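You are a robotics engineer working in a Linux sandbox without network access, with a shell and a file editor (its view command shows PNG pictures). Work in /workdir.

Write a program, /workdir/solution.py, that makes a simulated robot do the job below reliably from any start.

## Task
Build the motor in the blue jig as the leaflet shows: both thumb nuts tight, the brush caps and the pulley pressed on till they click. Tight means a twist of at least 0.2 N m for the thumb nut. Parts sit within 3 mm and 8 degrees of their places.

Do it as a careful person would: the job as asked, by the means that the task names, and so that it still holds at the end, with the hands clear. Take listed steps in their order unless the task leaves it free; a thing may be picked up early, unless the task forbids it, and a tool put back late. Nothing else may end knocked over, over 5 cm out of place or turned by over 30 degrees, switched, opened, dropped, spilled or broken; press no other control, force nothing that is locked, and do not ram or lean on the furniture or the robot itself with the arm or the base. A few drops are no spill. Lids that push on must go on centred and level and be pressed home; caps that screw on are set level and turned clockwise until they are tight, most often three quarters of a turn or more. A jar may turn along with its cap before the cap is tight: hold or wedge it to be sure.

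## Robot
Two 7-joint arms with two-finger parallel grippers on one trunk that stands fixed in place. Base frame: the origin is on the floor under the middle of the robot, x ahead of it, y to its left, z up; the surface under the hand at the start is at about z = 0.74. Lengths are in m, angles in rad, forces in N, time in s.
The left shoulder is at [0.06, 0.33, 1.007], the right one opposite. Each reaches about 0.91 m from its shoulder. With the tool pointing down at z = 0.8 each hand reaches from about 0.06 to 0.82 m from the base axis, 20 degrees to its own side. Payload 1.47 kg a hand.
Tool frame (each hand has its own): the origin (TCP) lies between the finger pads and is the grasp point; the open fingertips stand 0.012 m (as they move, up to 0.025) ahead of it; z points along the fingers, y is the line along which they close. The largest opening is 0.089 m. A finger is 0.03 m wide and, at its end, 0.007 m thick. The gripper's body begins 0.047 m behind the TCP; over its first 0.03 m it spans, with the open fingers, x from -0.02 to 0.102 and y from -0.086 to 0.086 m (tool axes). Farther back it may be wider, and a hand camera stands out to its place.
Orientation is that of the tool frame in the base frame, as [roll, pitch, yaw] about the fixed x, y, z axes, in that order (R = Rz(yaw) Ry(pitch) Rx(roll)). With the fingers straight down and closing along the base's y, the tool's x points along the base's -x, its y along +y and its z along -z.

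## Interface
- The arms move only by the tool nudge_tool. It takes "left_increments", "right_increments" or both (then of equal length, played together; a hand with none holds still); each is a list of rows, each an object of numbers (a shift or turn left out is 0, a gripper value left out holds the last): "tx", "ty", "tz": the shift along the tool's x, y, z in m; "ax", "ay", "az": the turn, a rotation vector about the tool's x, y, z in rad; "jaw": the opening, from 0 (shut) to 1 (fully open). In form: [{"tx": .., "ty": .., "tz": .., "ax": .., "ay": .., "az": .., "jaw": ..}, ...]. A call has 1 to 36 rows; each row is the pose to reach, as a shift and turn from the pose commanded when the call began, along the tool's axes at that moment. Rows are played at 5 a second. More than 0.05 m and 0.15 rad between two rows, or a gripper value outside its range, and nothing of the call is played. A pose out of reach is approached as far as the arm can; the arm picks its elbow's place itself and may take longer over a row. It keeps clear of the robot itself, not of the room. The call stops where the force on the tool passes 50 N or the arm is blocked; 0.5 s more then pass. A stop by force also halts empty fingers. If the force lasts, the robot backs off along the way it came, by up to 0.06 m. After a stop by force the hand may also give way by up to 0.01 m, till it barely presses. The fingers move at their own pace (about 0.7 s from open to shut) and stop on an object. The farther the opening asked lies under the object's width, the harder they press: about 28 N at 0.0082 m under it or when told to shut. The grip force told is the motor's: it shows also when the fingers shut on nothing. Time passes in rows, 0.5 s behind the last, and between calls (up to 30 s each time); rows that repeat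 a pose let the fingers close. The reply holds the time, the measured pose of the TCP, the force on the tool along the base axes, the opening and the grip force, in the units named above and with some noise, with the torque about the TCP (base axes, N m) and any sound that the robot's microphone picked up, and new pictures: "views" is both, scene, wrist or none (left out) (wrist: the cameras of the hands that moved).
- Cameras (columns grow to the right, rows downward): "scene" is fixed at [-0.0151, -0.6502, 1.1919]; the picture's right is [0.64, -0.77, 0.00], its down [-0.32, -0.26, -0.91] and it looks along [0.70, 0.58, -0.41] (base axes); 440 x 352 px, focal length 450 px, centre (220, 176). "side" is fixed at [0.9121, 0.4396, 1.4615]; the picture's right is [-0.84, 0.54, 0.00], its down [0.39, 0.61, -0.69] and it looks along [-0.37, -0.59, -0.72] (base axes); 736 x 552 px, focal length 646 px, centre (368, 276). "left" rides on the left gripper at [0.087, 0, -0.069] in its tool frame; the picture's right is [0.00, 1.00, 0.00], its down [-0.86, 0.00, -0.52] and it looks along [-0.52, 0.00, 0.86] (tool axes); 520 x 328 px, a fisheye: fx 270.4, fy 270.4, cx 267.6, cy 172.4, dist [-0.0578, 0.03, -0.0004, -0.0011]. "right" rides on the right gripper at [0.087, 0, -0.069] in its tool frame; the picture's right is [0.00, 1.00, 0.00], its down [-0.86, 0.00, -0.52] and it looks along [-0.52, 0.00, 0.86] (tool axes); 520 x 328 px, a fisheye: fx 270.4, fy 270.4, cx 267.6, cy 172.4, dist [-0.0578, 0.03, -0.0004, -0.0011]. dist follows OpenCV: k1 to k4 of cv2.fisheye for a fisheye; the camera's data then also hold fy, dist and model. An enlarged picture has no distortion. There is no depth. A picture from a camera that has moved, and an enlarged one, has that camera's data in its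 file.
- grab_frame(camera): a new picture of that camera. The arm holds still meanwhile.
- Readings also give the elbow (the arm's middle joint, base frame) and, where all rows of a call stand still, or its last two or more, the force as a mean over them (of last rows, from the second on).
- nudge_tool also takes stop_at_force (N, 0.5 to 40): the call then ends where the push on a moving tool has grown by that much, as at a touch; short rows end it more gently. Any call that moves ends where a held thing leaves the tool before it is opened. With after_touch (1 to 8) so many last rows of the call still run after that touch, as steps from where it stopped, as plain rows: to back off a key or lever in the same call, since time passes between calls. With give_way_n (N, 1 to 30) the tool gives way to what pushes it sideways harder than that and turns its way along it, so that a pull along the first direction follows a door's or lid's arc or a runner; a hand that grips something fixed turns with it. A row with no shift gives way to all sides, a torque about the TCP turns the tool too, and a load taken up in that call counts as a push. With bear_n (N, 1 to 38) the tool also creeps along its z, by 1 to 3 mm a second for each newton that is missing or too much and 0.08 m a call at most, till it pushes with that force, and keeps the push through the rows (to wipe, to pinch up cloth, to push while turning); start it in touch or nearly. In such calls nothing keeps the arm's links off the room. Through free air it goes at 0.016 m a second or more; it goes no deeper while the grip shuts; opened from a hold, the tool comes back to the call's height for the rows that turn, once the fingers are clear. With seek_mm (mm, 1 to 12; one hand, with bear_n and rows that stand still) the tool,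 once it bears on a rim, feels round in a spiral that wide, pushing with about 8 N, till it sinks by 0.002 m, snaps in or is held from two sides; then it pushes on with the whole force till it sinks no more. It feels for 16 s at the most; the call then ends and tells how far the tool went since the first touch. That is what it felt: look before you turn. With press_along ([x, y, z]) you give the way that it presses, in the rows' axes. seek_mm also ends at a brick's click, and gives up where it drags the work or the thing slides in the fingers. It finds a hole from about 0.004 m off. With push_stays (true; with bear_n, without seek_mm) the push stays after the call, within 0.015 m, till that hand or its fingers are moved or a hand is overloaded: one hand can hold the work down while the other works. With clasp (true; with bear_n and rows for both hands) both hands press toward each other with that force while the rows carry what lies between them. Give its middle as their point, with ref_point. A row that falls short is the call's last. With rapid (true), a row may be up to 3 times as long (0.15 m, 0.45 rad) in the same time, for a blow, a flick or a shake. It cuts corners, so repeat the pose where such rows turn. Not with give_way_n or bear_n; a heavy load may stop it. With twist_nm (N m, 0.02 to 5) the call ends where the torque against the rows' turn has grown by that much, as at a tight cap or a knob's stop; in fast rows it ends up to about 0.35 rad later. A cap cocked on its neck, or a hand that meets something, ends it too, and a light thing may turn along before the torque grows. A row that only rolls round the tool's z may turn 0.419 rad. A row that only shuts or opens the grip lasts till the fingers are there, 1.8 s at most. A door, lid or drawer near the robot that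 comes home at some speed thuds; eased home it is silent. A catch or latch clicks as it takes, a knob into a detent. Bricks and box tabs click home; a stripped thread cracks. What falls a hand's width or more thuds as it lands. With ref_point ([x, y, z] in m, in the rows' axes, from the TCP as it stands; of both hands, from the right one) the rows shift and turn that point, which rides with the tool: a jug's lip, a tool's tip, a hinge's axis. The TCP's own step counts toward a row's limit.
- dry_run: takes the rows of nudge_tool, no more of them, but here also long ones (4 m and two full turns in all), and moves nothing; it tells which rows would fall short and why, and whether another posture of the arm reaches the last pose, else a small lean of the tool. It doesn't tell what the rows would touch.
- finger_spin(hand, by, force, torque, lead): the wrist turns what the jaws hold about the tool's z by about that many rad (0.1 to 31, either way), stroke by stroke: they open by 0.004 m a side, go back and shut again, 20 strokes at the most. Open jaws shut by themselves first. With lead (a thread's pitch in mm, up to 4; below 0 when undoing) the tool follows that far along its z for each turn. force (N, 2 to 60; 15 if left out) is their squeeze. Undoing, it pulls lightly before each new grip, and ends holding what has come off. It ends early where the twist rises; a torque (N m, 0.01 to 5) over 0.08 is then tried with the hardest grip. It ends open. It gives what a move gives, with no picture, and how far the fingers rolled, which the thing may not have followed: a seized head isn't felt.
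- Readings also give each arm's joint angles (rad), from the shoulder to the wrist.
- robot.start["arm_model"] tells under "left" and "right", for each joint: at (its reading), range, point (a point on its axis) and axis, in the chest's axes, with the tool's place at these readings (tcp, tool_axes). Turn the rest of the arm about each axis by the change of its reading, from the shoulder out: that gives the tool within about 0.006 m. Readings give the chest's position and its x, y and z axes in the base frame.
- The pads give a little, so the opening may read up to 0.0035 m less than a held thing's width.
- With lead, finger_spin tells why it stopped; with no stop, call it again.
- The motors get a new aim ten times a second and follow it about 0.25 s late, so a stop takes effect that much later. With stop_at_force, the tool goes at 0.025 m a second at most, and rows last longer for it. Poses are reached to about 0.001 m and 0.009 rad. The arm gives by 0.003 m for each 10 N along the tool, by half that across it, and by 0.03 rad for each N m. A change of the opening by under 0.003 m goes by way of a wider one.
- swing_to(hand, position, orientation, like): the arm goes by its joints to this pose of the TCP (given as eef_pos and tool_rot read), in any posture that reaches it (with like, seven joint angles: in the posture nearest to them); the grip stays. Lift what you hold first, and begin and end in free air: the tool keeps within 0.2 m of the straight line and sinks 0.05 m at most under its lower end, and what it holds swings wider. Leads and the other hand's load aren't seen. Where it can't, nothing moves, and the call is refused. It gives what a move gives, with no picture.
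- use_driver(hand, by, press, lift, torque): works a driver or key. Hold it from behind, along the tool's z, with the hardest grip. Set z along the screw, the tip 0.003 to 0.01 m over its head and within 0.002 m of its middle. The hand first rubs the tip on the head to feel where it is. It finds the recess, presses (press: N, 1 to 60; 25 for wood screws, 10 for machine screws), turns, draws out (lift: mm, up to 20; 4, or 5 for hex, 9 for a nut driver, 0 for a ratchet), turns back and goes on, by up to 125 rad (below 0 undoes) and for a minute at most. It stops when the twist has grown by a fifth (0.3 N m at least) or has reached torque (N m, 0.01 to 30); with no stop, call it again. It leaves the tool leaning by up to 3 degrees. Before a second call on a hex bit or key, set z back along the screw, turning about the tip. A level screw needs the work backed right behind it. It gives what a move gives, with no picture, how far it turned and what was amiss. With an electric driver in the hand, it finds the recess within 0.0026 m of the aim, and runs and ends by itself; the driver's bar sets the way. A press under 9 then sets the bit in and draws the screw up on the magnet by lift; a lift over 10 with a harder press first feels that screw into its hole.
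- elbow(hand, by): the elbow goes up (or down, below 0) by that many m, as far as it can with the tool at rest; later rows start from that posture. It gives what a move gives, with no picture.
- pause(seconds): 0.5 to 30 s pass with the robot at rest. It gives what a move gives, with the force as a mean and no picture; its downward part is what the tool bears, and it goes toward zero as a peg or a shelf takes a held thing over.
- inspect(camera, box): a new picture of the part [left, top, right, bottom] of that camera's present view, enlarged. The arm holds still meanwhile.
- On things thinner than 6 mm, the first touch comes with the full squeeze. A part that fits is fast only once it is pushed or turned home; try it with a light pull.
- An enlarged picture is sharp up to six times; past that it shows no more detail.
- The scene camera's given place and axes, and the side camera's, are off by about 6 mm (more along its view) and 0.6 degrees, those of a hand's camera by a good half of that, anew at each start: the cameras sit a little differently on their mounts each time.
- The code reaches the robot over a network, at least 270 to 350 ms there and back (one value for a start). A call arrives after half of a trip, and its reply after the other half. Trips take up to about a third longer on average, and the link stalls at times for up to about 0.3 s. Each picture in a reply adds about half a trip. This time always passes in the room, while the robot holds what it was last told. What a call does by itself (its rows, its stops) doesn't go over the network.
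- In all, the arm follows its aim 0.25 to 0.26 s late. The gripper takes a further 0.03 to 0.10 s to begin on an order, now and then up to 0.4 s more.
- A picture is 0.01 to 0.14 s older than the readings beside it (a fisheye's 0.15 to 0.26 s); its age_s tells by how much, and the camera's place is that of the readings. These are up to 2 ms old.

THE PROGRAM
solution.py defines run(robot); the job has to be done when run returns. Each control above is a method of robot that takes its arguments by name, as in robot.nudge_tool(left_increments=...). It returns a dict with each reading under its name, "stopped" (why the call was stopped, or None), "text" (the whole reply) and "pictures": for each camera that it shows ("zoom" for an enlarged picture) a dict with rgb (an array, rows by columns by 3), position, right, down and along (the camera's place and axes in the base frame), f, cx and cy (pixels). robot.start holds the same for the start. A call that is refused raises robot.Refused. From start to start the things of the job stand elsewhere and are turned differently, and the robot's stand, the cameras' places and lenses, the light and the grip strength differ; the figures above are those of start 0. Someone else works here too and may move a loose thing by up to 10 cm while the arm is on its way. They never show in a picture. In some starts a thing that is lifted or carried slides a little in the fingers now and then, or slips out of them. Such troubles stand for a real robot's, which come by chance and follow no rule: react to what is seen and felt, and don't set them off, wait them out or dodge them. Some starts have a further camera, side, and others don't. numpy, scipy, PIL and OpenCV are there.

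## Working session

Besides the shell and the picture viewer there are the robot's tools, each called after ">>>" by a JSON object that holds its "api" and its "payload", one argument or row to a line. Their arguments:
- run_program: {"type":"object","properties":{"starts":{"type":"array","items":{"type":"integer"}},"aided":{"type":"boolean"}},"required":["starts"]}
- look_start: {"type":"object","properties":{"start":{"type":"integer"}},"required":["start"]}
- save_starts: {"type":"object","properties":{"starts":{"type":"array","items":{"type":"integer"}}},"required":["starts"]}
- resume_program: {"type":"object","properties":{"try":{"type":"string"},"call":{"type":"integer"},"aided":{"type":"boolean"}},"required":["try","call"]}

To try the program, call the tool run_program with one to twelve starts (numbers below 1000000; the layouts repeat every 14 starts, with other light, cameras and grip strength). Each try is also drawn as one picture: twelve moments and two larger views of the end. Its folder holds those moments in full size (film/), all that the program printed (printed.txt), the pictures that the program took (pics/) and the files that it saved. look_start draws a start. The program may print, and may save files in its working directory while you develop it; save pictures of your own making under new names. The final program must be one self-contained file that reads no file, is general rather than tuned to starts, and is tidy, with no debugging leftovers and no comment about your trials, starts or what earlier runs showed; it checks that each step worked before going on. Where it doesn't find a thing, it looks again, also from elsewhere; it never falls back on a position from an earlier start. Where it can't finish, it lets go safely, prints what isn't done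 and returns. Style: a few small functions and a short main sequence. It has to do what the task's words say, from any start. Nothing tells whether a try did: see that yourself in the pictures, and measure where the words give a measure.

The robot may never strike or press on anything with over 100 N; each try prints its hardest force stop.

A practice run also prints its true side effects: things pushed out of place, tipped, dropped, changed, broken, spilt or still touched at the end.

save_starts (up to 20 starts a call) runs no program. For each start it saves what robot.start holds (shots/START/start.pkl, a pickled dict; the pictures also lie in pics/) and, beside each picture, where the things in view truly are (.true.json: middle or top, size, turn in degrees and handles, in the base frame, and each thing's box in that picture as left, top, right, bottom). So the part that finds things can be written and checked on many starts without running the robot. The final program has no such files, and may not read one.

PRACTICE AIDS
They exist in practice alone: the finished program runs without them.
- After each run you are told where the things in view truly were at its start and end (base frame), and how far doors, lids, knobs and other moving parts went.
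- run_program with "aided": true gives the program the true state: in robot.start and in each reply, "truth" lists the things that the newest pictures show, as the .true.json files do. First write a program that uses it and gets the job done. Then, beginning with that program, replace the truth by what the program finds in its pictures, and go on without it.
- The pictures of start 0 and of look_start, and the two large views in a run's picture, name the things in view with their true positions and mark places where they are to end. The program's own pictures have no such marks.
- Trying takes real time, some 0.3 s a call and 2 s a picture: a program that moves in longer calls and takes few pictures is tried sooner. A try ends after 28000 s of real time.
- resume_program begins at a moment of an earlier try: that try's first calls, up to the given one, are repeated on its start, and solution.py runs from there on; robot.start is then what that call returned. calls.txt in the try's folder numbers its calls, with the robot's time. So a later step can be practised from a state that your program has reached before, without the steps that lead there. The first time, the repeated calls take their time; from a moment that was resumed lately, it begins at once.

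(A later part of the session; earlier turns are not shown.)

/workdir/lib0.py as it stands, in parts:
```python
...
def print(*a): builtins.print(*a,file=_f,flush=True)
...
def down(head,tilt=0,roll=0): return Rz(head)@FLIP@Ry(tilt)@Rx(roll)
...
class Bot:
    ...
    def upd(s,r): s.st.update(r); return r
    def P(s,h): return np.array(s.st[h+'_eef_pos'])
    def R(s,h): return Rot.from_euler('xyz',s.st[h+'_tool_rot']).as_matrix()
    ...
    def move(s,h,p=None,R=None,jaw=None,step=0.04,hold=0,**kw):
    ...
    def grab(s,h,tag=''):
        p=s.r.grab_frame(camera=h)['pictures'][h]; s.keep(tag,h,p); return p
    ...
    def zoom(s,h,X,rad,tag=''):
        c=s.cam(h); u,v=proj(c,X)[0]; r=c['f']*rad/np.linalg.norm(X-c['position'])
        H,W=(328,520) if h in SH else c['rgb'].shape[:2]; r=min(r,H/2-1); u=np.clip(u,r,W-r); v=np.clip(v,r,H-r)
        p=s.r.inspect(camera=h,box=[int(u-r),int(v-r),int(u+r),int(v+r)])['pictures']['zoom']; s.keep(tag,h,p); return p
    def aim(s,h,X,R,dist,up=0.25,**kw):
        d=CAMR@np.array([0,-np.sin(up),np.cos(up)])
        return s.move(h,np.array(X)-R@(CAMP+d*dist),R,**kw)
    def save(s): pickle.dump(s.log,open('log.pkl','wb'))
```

```bash
cd /workdir; d=$(ls -d runs/* | tail -1); ls $d; cat $d/out.txt
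```

```text
calls.txt
film
film.png
log.pkl
out.txt
pics
printed.txt
solution.py
16 <class 'list'>
right [ 0.5845 -0.139   0.9464] [2.559, -0.632, -1.937, 1.67, -0.618, 1.278, -2.251] sim 2.2 real 1.3 pic 1.9 1.2
right [ 0.5868 -0.2167  0.9064] [2.356, -0.632, -2.047, 1.759, -0.288, 1.141, -1.634] sim 4.0 real 1.7 pic 1.3 1.6
right [ 0.5801 -0.1959  0.9374] [2.644, -0.579, -2.269, 1.545, -0.201, 1.396, -0.618] sim 3.9 real 2.0 pic 1.6 2.2
right [ 0.461  -0.1353  0.9068] [2.648, 0.278, -2.15, 2.484, 0.168, 0.555, 0.38] sim 4.5 real 2.1 pic 1.3 1.4
right [ 0.5899 -0.0741  0.9659] [0.887, 0.944, -0.988, 0.881, 0.628, 1.88, 1.168] sim 5.0 real 2.5 pic 1.4 1.8
right [ 0.594  -0.0408  0.8968] [1.018, 1.169, -1.169, 0.838, 0.695, 1.815, 2.229] sim 4.0 real 2.0 pic 1.6 1.2
right [ 0.5385 -0.158   1.005 ] [1.684, 0.574, -1.684, 1.908, 0.787, 1.307, 1.78] sim 3.8 real 1.4 pic 1.5 1.5
right [ 0.5398 -0.1372  1.0731] [1.419, 0.321, -1.239, 1.566, 0.302, 1.473, 0.171] sim 6.3 real 3.1 pic 1.7 1.5
left [ 0.5871 -0.129   0.945 ] [0.674, 1.1, 0.202, 0.417, -0.182, 1.628, -2.238] sim 4.9 real 2.8 pic 2.0 1.3
left [ 0.5888 -0.0528  0.9071] [0.469, 0.667, 0.089, 1.306, 0.267, 1.155, -1.571] sim 4.1 real 1.8 pic 1.4 1.3
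left [ 0.4825 -0.1366  0.9375] [1.105, 0.564, -0.229, 1.398, -0.194, 1.171, -0.014] sim 4.5 real 1.9 pic 1.7 1.2
left [ 0.4602 -0.1358  0.9065] [1.286, 0.447, -0.414, 1.737, -0.087, 0.815, 0.976] sim 4.0 real 1.5 pic 1.3 1.2
left [ 0.478  -0.1233  0.9654] [1.319, 0.333, -0.531, 1.765, 0.122, 0.799, 1.766] sim 3.8 real 1.8 pic 1.6 1.3
['left hand out of reach, approached as far as the arm can: row 7 (row 7: the arm is stretched; short by 0.009 m and 0.07 rad)']
left [ 0.5331 -0.175   0.9334] [0.956, 1.119, -0.461, 0.442, 0.309, 1.648, 2.238] sim 3.5 real 2.1 pic 1.4 1.3
left [ 0.5383 -0.1087  1.0036] [1.201, 0.557, -0.691, 1.347, 0.483, 1.201, 2.482] sim 3.3 real 1.6 pic 1.6 1.4
['left hand out of reach, approached as far as the arm can: row 14 (row 14: the arm is stretched; short by 0.004 m and 0.052 rad)']
left [ 0.539  -0.1293  1.0579] [0.826, 0.949, -0.34, 0.363, 0.304, 1.806, 1.114] sim 4.7 real 2.8 pic 1.4 1.6
(2, 0, 0) [ 0.8  1.3 -1.1] [3.1, -0.002, 0.41] [-0.3, 0.1, 0.4]
(1, 0, 0) [1.6 0.1 0.4] [3.098, -0.004, 0.41] [0.5, 0.2, -0.3]
(0.5, 0, 0) [-0.3  0.6 -0.6] [3.101, 0.0, 0.41] [-1.1, -0.7, -0.1]
(-0.5, 0, 0) [ 0.1 -0.8  1.1] [3.098, -0.003, 0.412] [0.6, -0.3, 1.4]
(-0.5, 0, 0) [-1.3 -0.2 -0.1] [3.102, -0.002, 0.412] [0.6, 0.1, 0.4]
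(-1, 0, 0) [-0.6 -0.4  0.4] [3.1, -0.002, 0.412] [-0.1, -0.2, -0.5]
(0, 0.5, 0) [1.1 0.2 0.2] [3.098, -0.004, 0.412] [-0.1, 0.8, -0.3]
(0, 0.5, 0) [-0.3  0.4 -0.4] [3.1, -0.004, 0.412] [0.3, 0.3, 0.4]
(0, -0.5, 0) [ 0.  -0.1  0.1] [3.1, -0.004, 0.412] [0.5, -0.2, -0.8]
(0, -0.3, 0) [-0.1  0.2  0.4] [3.1, -0.002, 0.412] [0.2, 0.3, -1.0]
(0, 0, -30) [ -1.   -0.9 -30.8] [3.1, -0.002, 0.412] [-1.2, 1.0, -0.5]
(0, 0, -5) [ 0.8  0.1 -4.3] [3.098, -0.004, 0.412] [-0.5, -0.8, -0.1]
(0, 0, -5) [-0.1 -0.1 -4.7] [3.098, -0.004, 0.412] [-0.4, 0.7, 0.4]
(0, 0, 5) [0.4 0.5 4. ] [3.098, -0.004, 0.412] [-0.2, -0.7, 0.6]
(0, 0, 0) [-0.1 -0.1  0.1] [3.098, -0.004, 0.412] [-0.1, -1.4, 0.7]
```

```bash
cd /workdir; cat > ld.py <<'E'
import pickle,glob,numpy as np,cv2,sys
from PIL import Image
def run_dir(n): return sorted(glob.glob('runs/%03d_*'%n))[0] if n>=0 else sorted(glob.glob('runs/*'))[n]
def load(n): return pickle.load(open(run_dir(n)+'/log.pkl','rb'))
def tile(ims,out='v/a.png',cols=4,scale=1,labels=None):
    ims=[cv2.resize(np.ascontiguousarray(i),None,fx=scale,fy=scale,interpolation=cv2.INTER_AREA if scale<1 else cv2.INTER_CUBIC) for i in ims]
    h=max(i.shape[0] for i in ims);w=max(i.shape[1] for i in ims); cols=min(cols,len(ims))
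    M=np.zeros((h*((len(ims)+cols-1)//cols),w*cols,3),np.uint8)
    for k,i in enumerate(ims):
        if i.ndim==2: i=np.dstack([i]*3)
        if labels: cv2.putText(i,str(labels[k]),(3,14),0,0.5,(255,255,0),1,cv2.LINE_AA)
        M[(k//cols)*h:(k//cols)*h+i.shape[0],(k%cols)*w:(k%cols)*w+i.shape[1]]=i
    Image.fromarray(M).save(out)
E
python3 -c "
from ld import *
L=load(5); tile([l['pic']['rgb'] for l in L if l['tag']=='cal'][:8],scale=.8)
for l in L[:4]: print({k:(v if k!='rgb' else v.shape) for k,v in l['pic'].items()})
for l in L[::4]:
    p=l['pic']; print(l['hand'],(l['R'].T@(p['position']-l['P'])).round(4),(l['R'].T@p['along']).round(4),(l['R'].T@p['right']).round(4))
"
```

```text
{'position': array([ 0.4975, -0.1259,  1.0159]), 'right': array([ 0.1405,  0.9901, -0.002 ]), 'down': array([ 0.8468, -0.1191,  0.5185]), 'along': array([ 0.5131, -0.0745, -0.8551]), 'f': 656.7, 'cx': 263.5, 'cy': 525.2, 'age_s': 0.219, 'rgb': (520, 520, 3)}
{'position': array([ 0.4975, -0.126 ,  1.0159]), 'right': array([ 0.1406,  0.9901, -0.0018]), 'down': array([ 0.8468, -0.1193,  0.5184]), 'along': array([ 0.513 , -0.0744, -0.8552]), 'f': 270.4, 'cx': 267.6, 'cy': 172.4, 'fy': 270.4, 'dist': array([-0.0578,  0.03  , -0.0004, -0.0011]), 'model': 'fisheye', 'age_s': 0.208, 'rgb': (328, 520, 3)}
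{'position': array([ 0.5597, -0.159 ,  0.9981]), 'right': array([ 0.9088,  0.4171, -0.0025]), 'down': array([ 0.405 , -0.8812,  0.2438]), 'along': array([ 0.0995, -0.2226, -0.9699]), 'f': 605.5, 'cx': 258.6, 'cy': 489.9, 'age_s': 0.23, 'rgb': (520, 520, 3)}
{'position': array([ 0.5598, -0.159 ,  0.9981]), 'right': array([ 0.9087,  0.4172, -0.0024]), 'down': array([ 0.4052, -0.8811,  0.2437]), 'along': array([ 0.0996, -0.2224, -0.9699]), 'f': 270.4, 'cx': 267.6, 'cy': 172.4, 'fy': 270.4, 'dist': array([-0.0578,  0.03  , -0.0004, -0.0011]), 'model': 'fisheye', 'age_s': 0.215, 'rgb': (328, 520, 3)}
right [ 0.0878  0.0006 -0.0697] [-0.5168  0.      0.8561] [6.e-04 1.e+00 4.e-04]
right [ 0.0871 -0.0015 -0.0691] [-5.178e-01  7.000e-04  8.555e-01] [ 8.e-04  1.e+00 -4.e-04]
right [ 0.0856  0.0008 -0.0694] [-5.178e-01  4.000e-04  8.556e-01] [-4.e-04  1.e+00 -6.e-04]
right [ 0.0867  0.0013 -0.0697] [-5.165e-01 -6.000e-04  8.563e-01] [8.0e-04 1.0e+00 1.1e-03]
left [ 0.0862  0.0003 -0.0702] [-0.5158  0.0014  0.8567] [-2.0e-04  1.0e+00 -1.7e-03]
left [ 0.0864 -0.0009 -0.0704] [-5.175e-01  1.000e-04  8.557e-01] [-2.e-04  1.e+00 -2.e-04]
left [ 0.0875  0.0006 -0.0706] [-5.181e-01  1.000e-04  8.553e-01] [-7.e-04  1.e+00 -3.e-04]
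left [ 0.0866  0.0005 -0.0707] [-5.173e-01 -6.000e-04  8.558e-01] [-3.e-04  1.e+00  5.e-04]
```

View /workdir/v/a.png

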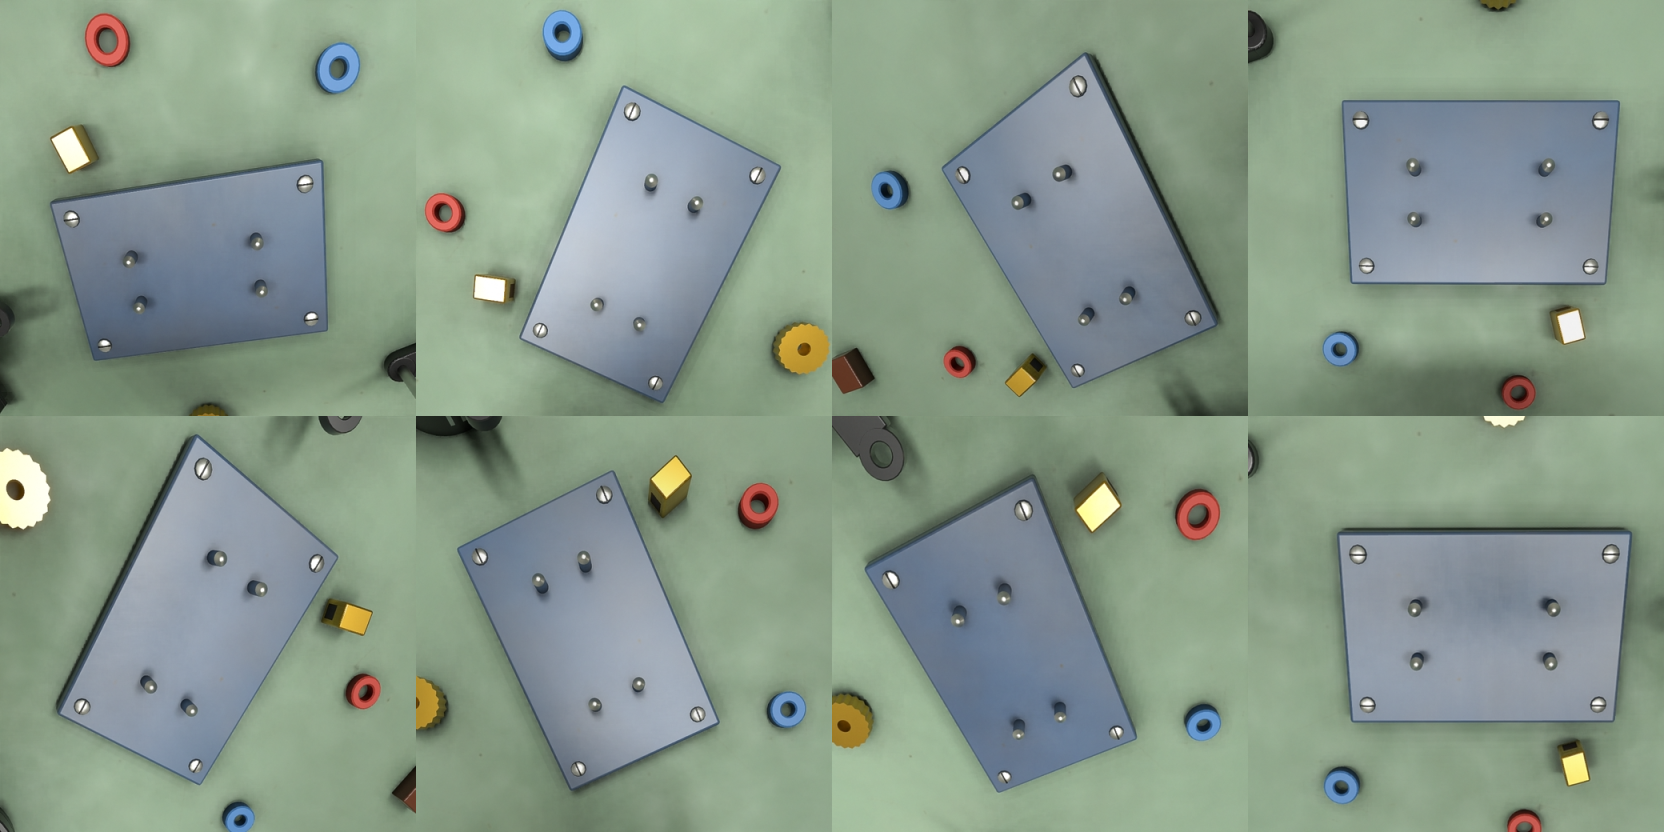

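```bash
cd /workdir; cat lib0.py > solution.py; cat >> solution.py <<'E'
def run(robot):
    b=Bot(robot); b.fixed=robot.start['pictures']
    try:
      h='right'
      b.move('left',[0.3,0.45,1.08],down(-1.5))
      T=np.array([0.55,-0.135,0.86]); b.move(h,T+[0,0,.1],down(2.8))
      b.move(h,T,down(2.8))
      def rep(t): print(t,((b.P(h)-T)*1000).round(2),Rot.from_matrix(b.R(h)@down(2.8).T).as_rotvec()*1000,b.st[h+'_joint angles'])
      rep('arr')
      for k in range(4):
          b.upd(robot.pause(seconds=0.5)); rep('p')
      def raw(d,n=1,hold=0):
          d=b.R(h).T@np.array(d)/1000
          b.upd(robot.nudge_tool(right_increments=[dict(tx=d[0]*k/n,ty=d[1]*k/n,tz=d[2]*k/n) for k in list(range(1,n+1))+[n]*hold]))
      for d in [(.3,0,0)]*5+[(-.3,0,0)]*5+[(0,.3,0)]*4+[(0,-.3,0)]*4+[(0,0,-2)]*8+[(0,0,2)]*3+[(0,0,0)]*2:
          raw(d); T=T+np.array(d)/1000; rep(d)
          if d[2]: b.upd(robot.pause(seconds=0.5)); rep('   p')
      p=b.grab(h,'open'); print(b.R(h).T@(p['position']-b.P(h)))
      # gripper pictures
      c=b.fixed['scene']['position']; X=np.array([0.45,-0.3,1.03]); az=np.arctan2(X[1]-c[1],X[0]-c[0])
      for head,jaw in [(az+np.pi/2,1),(az+np.pi/2,0.25),(az,0.25),(az,1)]:
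          b.move(h,X,down(head),jaw=jaw,hold=5); b.zoom('scene',X+[0,0,.075],0.115,'grip'); b.zoom('scene',X+[0,0,.02],0.055,'grip')
          print(b.st['right_gripper_width'])
      for n,X,r,heads in [('top',(.577,-.287,.764),.06,(0.2,1.8,2.7)),('cart',(.502,-.191,.75),.018,(0,1.7,2.8)),('nut',(.714,-.386,.747),.02,(2.8,)),('washer',(.583,-.42,.744),.016,(2.8,))]:
          for head in heads:
              b.aim(h,X,down(head,0.3),0.2,up=0.25,hold=4); b.zoom(h,X,r,n)
              b.aim(h,X,down(head,-0.5),0.2,up=0.0,hold=4); b.zoom(h,X,r,n)
          b.move(h,b.P(h)+[0,0,.1])
      b.move(h,[0.4,-0.25,1.0],down(2.8),hold=3); b.grab(h,'raw')
    finally: b.save()
E
```

```text
(no output)
```

>>> {"api": "run_program", "payload": {
  "starts": [0],
  "aided": true
}}

```text
start 0: the program ran to its end; ended at 151 s after 100 calls; force stops 0; side effects: none; picture: runs/006_start0/film.png
truly, at the start (base frame, m): studded end bell middle [0.621, 0.004, 0.8], turned 106.0 degrees; bronze bush middle [0.52, 0.153, 0.749], turned 7.0 degrees; bronze bush middle [0.482, 0.066, 0.749], turned 126.0 degrees; oil ring middle [0.417, 0.17, 0.744], turned -154.0 degrees; oil ring middle [0.751, 0.118, 0.744], turned -72.0 degrees; field ring middle [0.665, 0.172, 0.766], turned -85.0 degrees; armature middle [0.877, 0.114, 0.799], turned -122.0 degrees; stud sleeve middle [0.699, 0.047, 0.785], turned -90.0 degrees; stud sleeve middle [0.699, -0.011, 0.785], turned -90.0 degrees; thrust collar middle [0.465, -0.168, 0.744], turned -73.0 degrees; top end bell middle [0.577, -0.287, 0.764], turned -77.0 degrees; thick washer middle [0.583, -0.42, 0.744], turned -113.0 degrees; brush cartridge middle [0.502, -0.191, 0.75], turned 106.0 degrees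; thick washer middle [0.488, -0.072, 0.744], turned 15.0 degrees; brush cartridge middle [0.758, -0.275, 0.75], turned -170.0 degrees; thumb nut middle [0.714, -0.386, 0.747], turned 18.0 degrees
truly, at the end (base frame, m): studded end bell middle [0.621, 0.004, 0.8], turned 106.0 degrees; bronze bush middle [0.52, 0.153, 0.749], turned 7.0 degrees; bronze bush middle [0.482, 0.066, 0.749], turned 126.0 degrees; oil ring middle [0.417, 0.17, 0.744], turned -154.0 degrees; oil ring middle [0.751, 0.118, 0.744], turned -72.0 degrees; field ring middle [0.665, 0.172, 0.766], turned -85.0 degrees; armature middle [0.877, 0.114, 0.799], turned -122.0 degrees; stud sleeve middle [0.699, 0.047, 0.785], turned -90.0 degrees; stud sleeve middle [0.699, -0.011, 0.785], turned -90.0 degrees; thrust collar middle [0.465, -0.168, 0.744], turned -73.0 degrees; top end bell middle [0.577, -0.287, 0.764], turned -77.0 degrees; thick washer middle [0.583, -0.42, 0.744], turned -113.0 degrees; brush cartridge middle [0.502, -0.191, 0.75], turned 106.0 degrees; thick washer middle [0.488, -0.072, 0.744], turned 15.0 degrees; brush cartridge middle [0.758, -0.275, 0.75], turned -170.0 degrees; thumb nut middle [0.714, -0.386, 0.747], turned 18.0 degrees
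```

```bash
cd /workdir; d=$(ls -d runs/* | tail -1); cat $d/out.txt | cut -c1-130; python3 -c "
from ld import *
L=load(-1); tile([l['pic']['rgb'] for l in L if l['tag']=='grip'],'v/a.png')
tile([l['pic']['rgb'] for l in L if l['tag'] not in('grip','open')],'v/b.png',cols=5,scale=.7)"
```

```text
arr [-0.1 -0.1 -0.3] [ 2.1713  1.3498 -1.0016] [2.539, -0.627, -2.011, 1.925, -0.665, 1.028, -1.972]
p [-0.1  0.   0. ] [ 2.1713  1.3498 -1.0016] [2.539, -0.627, -2.011, 1.927, -0.665, 1.028, -1.972]
p [-0.2  0.  -0.1] [ 2.1713  1.3498 -1.0016] [2.539, -0.627, -2.011, 1.927, -0.665, 1.028, -1.972]
p [-0.2  0.  -0.1] [ 2.1713  1.3498 -1.0016] [2.539, -0.627, -2.011, 1.927, -0.665, 1.028, -1.972]
p [-0.2  0.  -0.1] [ 2.1713  1.3498 -1.0016] [2.539, -0.627, -2.011, 1.927, -0.665, 1.028, -1.972]
(0.3, 0, 0) [ 0.1 -1.   0.1] [ 2.1713  1.3498 -1.0016] [2.538, -0.627, -2.011, 1.925, -0.667, 1.028, -1.974]
(0.3, 0, 0) [-0.3 -0.9  0. ] [ 2.1713  1.3498 -1.0016] [2.538, -0.627, -2.011, 1.925, -0.667, 1.028, -1.974]
(0.3, 0, 0) [-0.6 -0.9  0. ] [ 2.1713  1.3498 -1.0016] [2.538, -0.627, -2.011, 1.925, -0.667, 1.028, -1.974]
(0.3, 0, 0) [-0.1 -1.9  0.1] [ 2.1713  1.3498 -1.0016] [2.538, -0.628, -2.012, 1.923, -0.667, 1.028, -1.976]
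(0.3, 0, 0) [ 0.3 -1.1  0. ] [ 2.1713  1.3498 -1.0016] [2.541, -0.632, -2.014, 1.918, -0.668, 1.031, -1.976]
(-0.3, 0, 0) [ 0.6 -1.2  0. ] [ 2.1713  1.3498 -1.0016] [2.541, -0.63, -2.014, 1.918, -0.668, 1.031, -1.976]
(-0.3, 0, 0) [ 0.2 -1.5  0.1] [ 2.1713  1.3498 -1.0016] [2.538, -0.628, -2.011, 1.923, -0.667, 1.03, -1.976]
(-0.3, 0, 0) [ 0.5 -1.4  0.1] [ 2.1713  1.3498 -1.0016] [2.538, -0.628, -2.011, 1.923, -0.667, 1.03, -1.976]
(-0.3, 0, 0) [ 0.8 -1.5  0.1] [ 2.1713  1.3498 -1.0016] [2.538, -0.628, -2.011, 1.923, -0.667, 1.03, -1.976]
(-0.3, 0, 0) [ 0.2 -0.7 -0.2] [ 2.1713  1.3498 -1.0016] [2.538, -0.628, -2.011, 1.925, -0.667, 1.028, -1.974]
(0, 0.3, 0) [ 0.3 -1.2 -0.2] [ 2.1713  1.3498 -1.0016] [2.538, -0.628, -2.011, 1.925, -0.667, 1.028, -1.974]
(0, 0.3, 0) [ 0.3 -1.5 -0.2] [ 2.1713  1.3498 -1.0016] [2.538, -0.628, -2.011, 1.925, -0.667, 1.028, -1.974]
(0, 0.3, 0) [ 0.3 -1.8 -0.2] [ 2.1713  1.3498 -1.0016] [2.538, -0.628, -2.011, 1.925, -0.667, 1.028, -1.974]
(0, 0.3, 0) [ 0.5 -0.4  0.2] [ 1.5009 -0.5328  1.    ] [2.541, -0.63, -2.011, 1.922, -0.668, 1.03, -1.972]
(0, -0.3, 0) [ 0.6 -0.5  0. ] [ 2.1713  1.3498 -1.0016] [2.543, -0.63, -2.012, 1.922, -0.668, 1.03, -1.97]
(0, -0.3, 0) [ 0.  -1.2  0. ] [ 2.1713  1.3498 -1.0016] [2.538, -0.628, -2.009, 1.927, -0.667, 1.028, -1.972]
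(0, -0.3, 0) [ 0.  -0.9 -0.1] [ 2.1713  1.3498 -1.0016] [2.538, -0.628, -2.009, 1.927, -0.667, 1.028, -1.972]
(0, -0.3, 0) [ 0.6 -1.4 -0.2] [ 2.1713  1.3498 -1.0016] [2.536, -0.628, -2.009, 1.925, -0.668, 1.028, -1.974]
(0, 0, -2) [ 0.2 -1.1 -0.3] [ 2.1713  1.3498 -1.0016] [2.539, -0.632, -2.012, 1.927, -0.672, 1.025, -1.972]
   p [ 0.3 -1.2 -0.1] [ 2.1713  1.3498 -1.0016] [2.538, -0.632, -2.012, 1.927, -0.672, 1.025, -1.972]
(0, 0, -2) [ 0.5 -1.2 -0.8] [ 2.1713  1.3498 -1.0016] [2.541, -0.637, -2.018, 1.927, -0.677, 1.021, -1.969]
   p [ 0.7 -1.2 -0.6] [ 2.1713  1.3498 -1.0016] [2.541, -0.637, -2.018, 1.927, -0.677, 1.021, -1.969]
(0, 0, -2) [ 0.1 -1.8 -0.3] [ 2.1713  1.3498 -1.0016] [2.539, -0.637, -2.018, 1.932, -0.681, 1.018, -1.967]
   p [ 0.1 -1.4 -0.1] [ 2.1713  1.3498 -1.0016] [2.541, -0.637, -2.018, 1.93, -0.681, 1.018, -1.967]
(0, 0, -2) [ 0.  -1.4 -0.3] [ 2.1713  1.3498 -1.0016] [2.543, -0.642, -2.021, 1.932, -0.684, 1.014, -1.963]
   p [ 0.1 -1.4 -0.1] [ 2.1713  1.3498 -1.0016] [2.543, -0.641, -2.021, 1.932, -0.684, 1.014, -1.963]
(0, 0, -2) [ 0.1 -1.1 -0.6] [ 2.1713  1.3498 -1.0016] [2.546, -0.646, -2.026, 1.932, -0.689, 1.011, -1.962]
   p [ 0.2 -1.  -0.3] [ 2.1713  1.3498 -1.0016] [2.546, -0.646, -2.025, 1.932, -0.689, 1.011, -1.962]
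(0, 0, -2) [ 0.1 -1.3 -0.5] [ 2.1713  1.3498 -1.0016] [2.548, -0.649, -2.028, 1.934, -0.693, 1.007, -1.96]
   p [ 0.1 -1.3 -0.3] [ 2.1713  1.3498 -1.0016] [2.548, -0.649, -2.028, 1.934, -0.693, 1.007, -1.96]
(0, 0, -2) [ 0.  -1.1 -0.4] [ 2.1713  1.3498 -1.0016] [2.55, -0.653, -2.032, 1.936, -0.696, 1.004, -1.957]
   p [ 0.  -1.1 -0.3] [ 2.1713  1.3498 -1.0016] [2.55, -0.653, -2.032, 1.936, -0.696, 1.004, -1.957]
(0, 0, -2) [ 0.1 -1.3 -0.4] [ 2.1713  1.3498 -1.0016] [2.553, -0.656, -2.035, 1.937, -0.702, 1.0, -1.955]
   p [ 0.1 -1.3 -0.4] [ 2.1713  1.3498 -1.0016] [2.552, -0.656, -2.035, 1.937, -0.702, 1.0, -1.955]
(0, 0, 2) [ 0.3 -1.5 -0.3] [ 2.1713  1.3498 -1.0016] [2.55, -0.653, -2.03, 1.936, -0.698, 1.005, -1.957]
   p [ 0.3 -1.4 -0.4] [ 2.1713  1.3498 -1.0016] [2.55, -0.653, -2.032, 1.936, -0.698, 1.005, -1.957]
(0, 0, 2) [ 0.1 -1.4 -0.2] [ 2.1713  1.3498 -1.0016] [2.546, -0.651, -2.026, 1.934, -0.695, 1.009, -1.958]
   p [ 0.1 -1.3 -0.3] [ 2.1713  1.3498 -1.0016] [2.546, -0.651, -2.026, 1.934, -0.695, 1.009, -1.958]
(0, 0, 2) [ 0.1 -1.4 -0.1] [ 2.1713  1.3498 -1.0016] [2.543, -0.648, -2.023, 1.932, -0.693, 1.012, -1.96]
   p [ 0.1 -1.3 -0.2] [ 2.1713  1.3498 -1.0016] [2.545, -0.648, -2.023, 1.932, -0.693, 1.012, -1.96]
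(0, 0, 0) [ 0.1 -1.3 -0.2] [ 2.1713  1.3498 -1.0016] [2.545, -0.648, -2.023, 1.932, -0.693, 1.012, -1.96]
(0, 0, 0) [ 0.1 -1.3 -0.2] [ 2.1713  1.3498 -1.0016] [2.545, -0.648, -2.023, 1.932, -0.693, 1.012, -1.96]
[ 0.088   0.0003 -0.0693]
0.0887
0.0224
0.0224
0.0885
['right hand out of reach, approached as far as the arm can: row 10 (row 10: the arm is stretched; short by 0.022 m and 0.035 rad)
```

View /workdir/v/a.png

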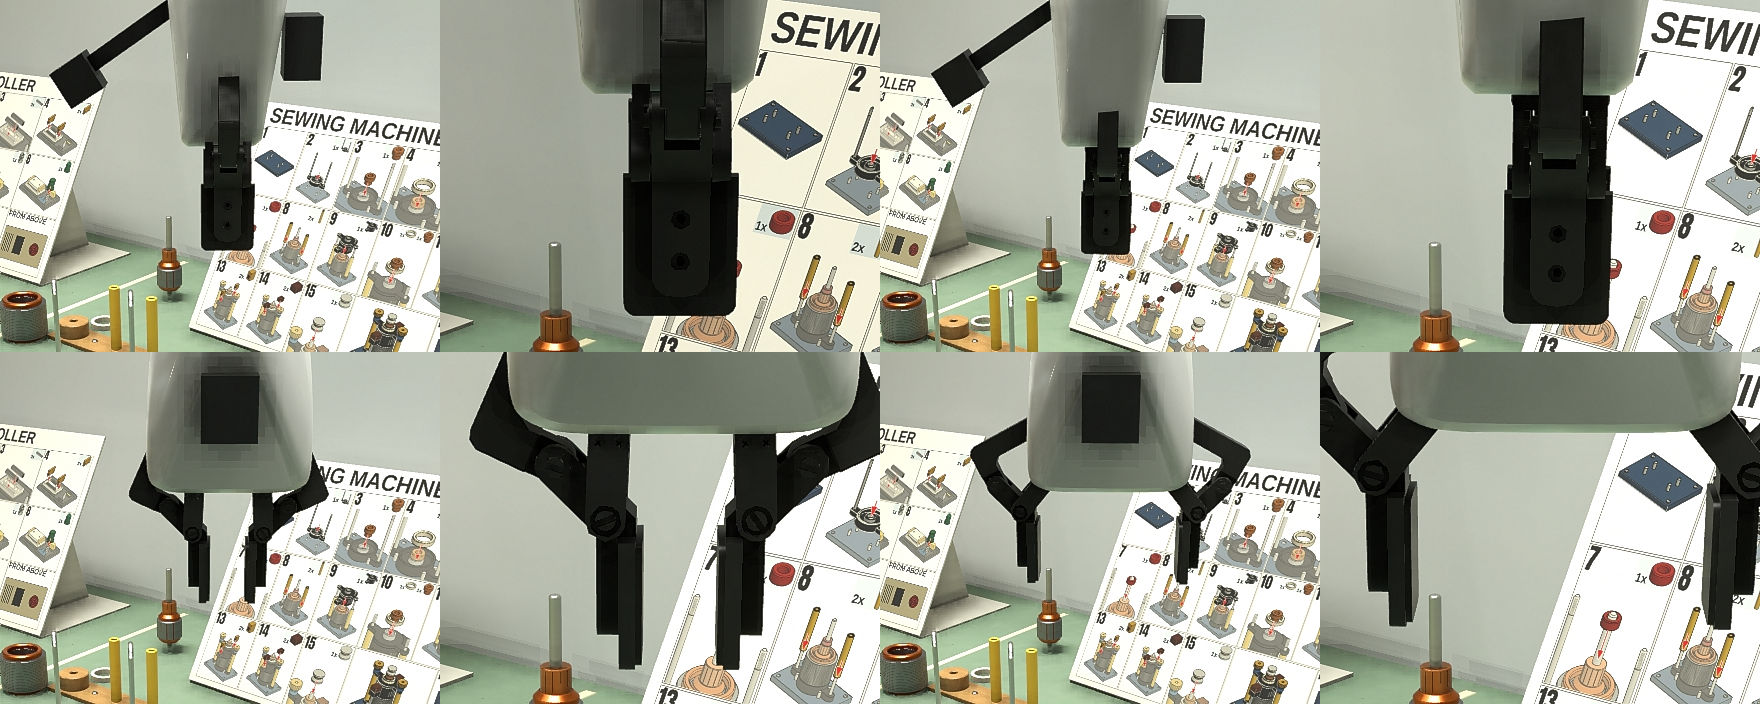

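View /workdir/v/b.png

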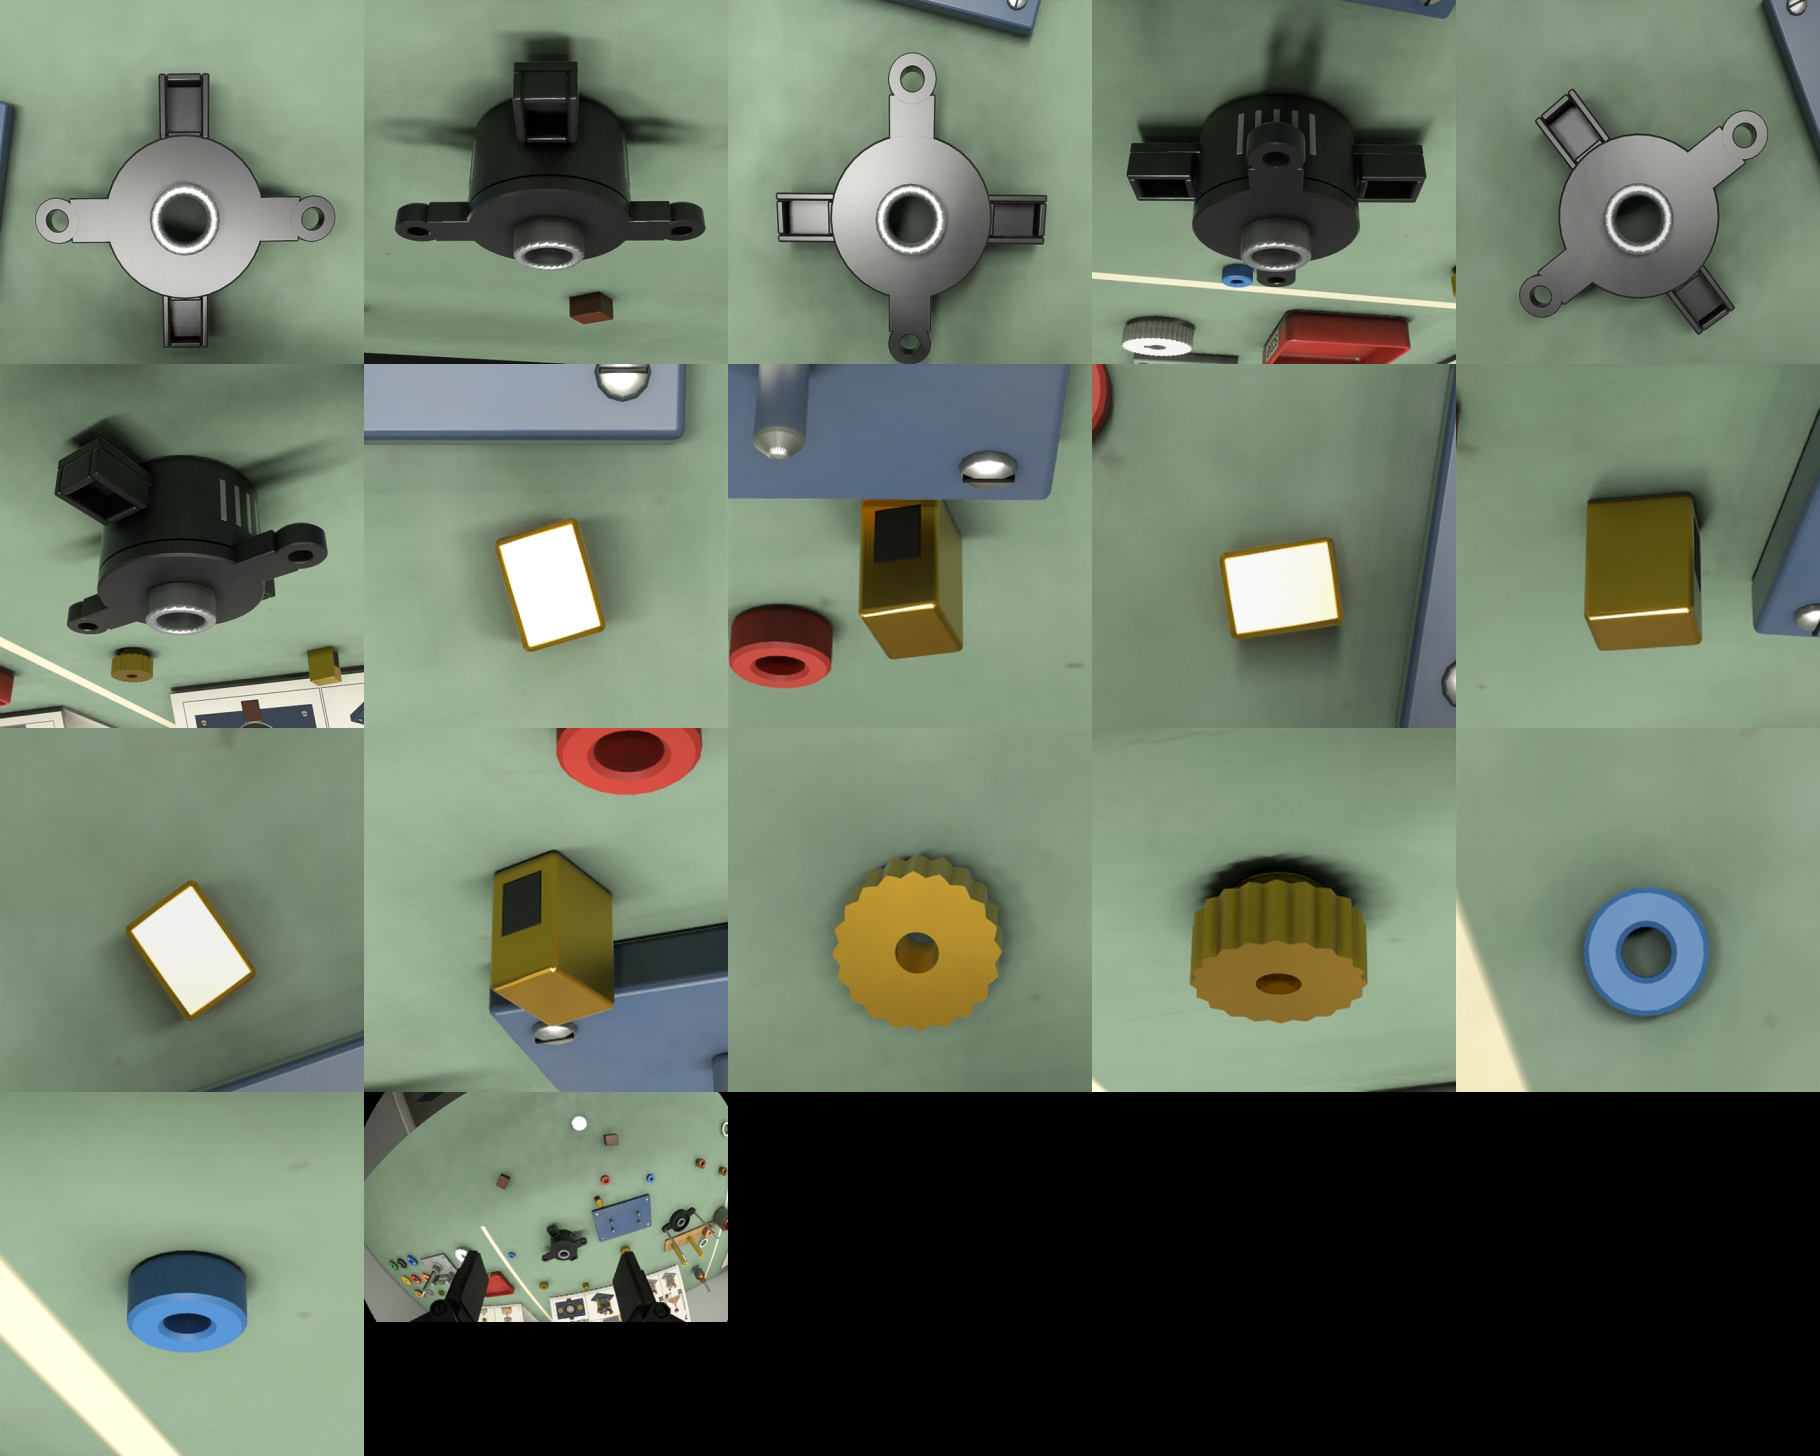

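```bash
cd /workdir; cat >> ld.py <<'E'
np.set_printoptions(precision=4,suppress=True,linewidth=160)
def ray(p,uv):
    q=(np.atleast_2d(uv)-[p['cx'],p['cy']])/p['f']
    if p.get('model')=='fisheye':
        td=np.hypot(*q.T); t=td.copy(); k=p['dist']
        for _ in range(10): t=td/(1+k[0]*t**2+k[1]*t**4+k[2]*t**6+k[3]*t**8)
        c=np.c_[q*(np.sin(t)/td)[:,None],np.cos(t)]
    else: c=np.c_[q,np.ones(len(q))]
    return c@np.array([p['right'],p['down'],p['along']])
def onz(p,uv,z):
    d=ray(p,np.array(uv,float)); return p['position']+d*((z-p['position'][2])/d[:,2])[:,None]
E
python3 -c "
from ld import *
p=load(-1)[-1]['pic']
print(onz(p,(np.array([[503,1181],[611,1139],[579,1123]])-[364,1092])/.7,0.752))"
```

```text
[[ 0.4056 -0.3472  0.752 ]
 [ 0.3938 -0.1401  0.752 ]
 [ 0.3521 -0.1858  0.752 ]]
```

```bash
cd /workdir; cat lib0.py > solution.py; cat >> solution.py <<'E'
def run(robot):
    b=Bot(robot); b.fixed=robot.start['pictures']
    try:
      h='right'
      b.move('left',[0.3,0.45,1.08],down(-1.5))
      def shoot(h,L):
        for n,X,r,views in L:
          for head,tilt,d in views:
              b.aim(h,X,down(head,tilt),d,up=0.25 if tilt>0 else 0,hold=2); b.zoom(h,X,r,n)
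          b.move(h,np.r_[b.P(h)[:2],1.0])
      shoot(h,[('cap',(.4056,-.3472,.75),.022,[(2.8,.3,.2),(2.8,-.6,.2),(1.3,-.6,.2)]),('pulley',(.352,-.186,.748),.02,[(1.6,.3,.2),(1.6,-.6,.22)])])
      b.move(h,[0.3,-0.45,1.08],down(1.5))
      h='left'; b.move(h,[0.45,0.2,1.02],down(-2.5))
      shoot(h,[('bush',(.52,.153,.749),.018,[(-2.8,.3,.2),(-2.8,-.6,.2)]),('oil',(.417,.17,.744),.024,[(-2.8,.3,.2),(-2.8,-.5,.2)]),
       ('field',(.665,.172,.766),.045,[(-2.9,.3,.25),(-2.9,-.5,.25)]),('bell',(.621,.004,.75),.06,[(-2.9,.3,.27),(-2.9,-.4,.25)]),('stud',(.621,.004,.8),.08,[(-2.9,-.7,.27)]),('studtip',(.608,.049,.85),.02,[(-2.9,-.7,.2)]),
       ('sleeve',(.699,.047,.785),.05,[(-2.9,.3,.25),(-2.9,-.3,.27)]),('holder',(.699,.13,.75),.04,[(-2.9,.3,.27),(-2.9,-.2,.27)]),('arm',(.877,.114,.8),.07,[(-2.9,-.6,.3),(-2.9,-.2,.3)])])
      b.move(h,[0.3,0.45,1.08],down(-1.5))
      b.zoom('scene',np.array([.877,.114,.8]),0.08,'armS');b.zoom('side',np.array([.877,.114,.8]),0.07,'armS')
      b.move(h,[0.5,0.1,1.05],down(-3.1))
      b.aim(h,[.81,.035,.775],down(-3.1,-.5),0.3,up=0,hold=2); b.zoom(h,np.array([.81,.035,.775]),0.04,'leaf')
    finally: b.save()
E
```

```text
(no output)
```

>>> {"api": "run_program", "payload": {
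  "starts": [0],
  "aided": true
}}

```text
start 0: the program ran to its end; ended at 105 s after 62 calls; force stops 0; side effects: none; picture: runs/007_start0/film.png
truly, at the start (base frame, m): studded end bell middle [0.621, 0.004, 0.8], turned 106.0 degrees; bronze bush middle [0.52, 0.153, 0.749], turned 7.0 degrees; bronze bush middle [0.482, 0.066, 0.749], turned 126.0 degrees; oil ring middle [0.417, 0.17, 0.744], turned -154.0 degrees; oil ring middle [0.751, 0.118, 0.744], turned -72.0 degrees; field ring middle [0.665, 0.172, 0.766], turned -85.0 degrees; armature middle [0.877, 0.114, 0.799], turned -122.0 degrees; stud sleeve middle [0.699, 0.047, 0.785], turned -90.0 degrees; stud sleeve middle [0.699, -0.011, 0.785], turned -90.0 degrees; thrust collar middle [0.465, -0.168, 0.744], turned -73.0 degrees; top end bell middle [0.577, -0.287, 0.764], turned -77.0 degrees; thick washer middle [0.583, -0.42, 0.744], turned -113.0 degrees; brush cartridge middle [0.502, -0.191, 0.75], turned 106.0 degrees; thick washer middle [0.488, -0.072, 0.744], turned 15.0 degrees; brush cartridge middle [0.758, -0.275, 0.75], turned -170.0 degrees; thumb nut middle [0.714, -0.386, 0.747], turned 18.0 degrees
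truly, at the end (base frame, m): studded end bell middle [0.621, 0.004, 0.8], turned 106.0 degrees; bronze bush middle [0.52, 0.153, 0.749], turned 7.0 degrees; bronze bush middle [0.482, 0.066, 0.749], turned 126.0 degrees; oil ring middle [0.417, 0.17, 0.744], turned -154.0 degrees; oil ring middle [0.751, 0.118, 0.744], turned -72.0 degrees; field ring middle [0.665, 0.172, 0.766], turned -85.0 degrees; armature middle [0.877, 0.114, 0.799], turned -122.0 degrees; stud sleeve middle [0.699, 0.047, 0.785], turned -90.0 degrees; stud sleeve middle [0.699, -0.011, 0.785], turned -90.0 degrees; thrust collar middle [0.465, -0.168, 0.744], turned -73.0 degrees; top end bell middle [0.577, -0.287, 0.764], turned -77.0 degrees; thick washer middle [0.583, -0.42, 0.744], turned -113.0 degrees; brush cartridge middle [0.502, -0.191, 0.75], turned 106.0 degrees; thick washer middle [0.488, -0.072, 0.744], turned 15.0 degrees; brush cartridge middle [0.758, -0.275, 0.75], turned -170.0 degrees; thumb nut middle [0.714, -0.386, 0.747], turned 18.0 degrees
```

```bash
cd /workdir; d=$(ls -d runs/* | tail -1); cat $d/out.txt | cut -c1-130; python3 -c "
from ld import *
L=load(-1)
tile([l['pic']['rgb'][:520,-630:][:,:520] if l['tag']=='armS' else l['pic']['rgb'][::-1,::-1] for l in L],'v/b.png',cols=6,scale=.62)"
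```

```text
['left hand out of reach, approached as far as the arm can: row 10 (row 10: the arm is stretched; short by 0.037 m and 0.087 rad)'
['left hand out of reach, approached as far as the arm can: row 5 (row 5: the arm is stretched; short by 0.004 m and 0.017 rad)']
['left hand out of reach, approached as far as the arm can: row 6 (row 6: the arm is stretched; short by 0.01 m and 0.035 rad)']
['left hand out of reach, approached as far as the arm can: row 4 (row 4: the arm is stretched; short by 0.012 m and 0.035 rad)']
['left hand out of reach, approached as far as the arm can: row 4 (row 4: the arm is stretched; short by 0.011 m and 0.052 rad)']
['left hand out of reach, approached as far as the arm can: row 1 (row 1: the arm is stretched; short by 0.032 m and 0.0 rad)']
```

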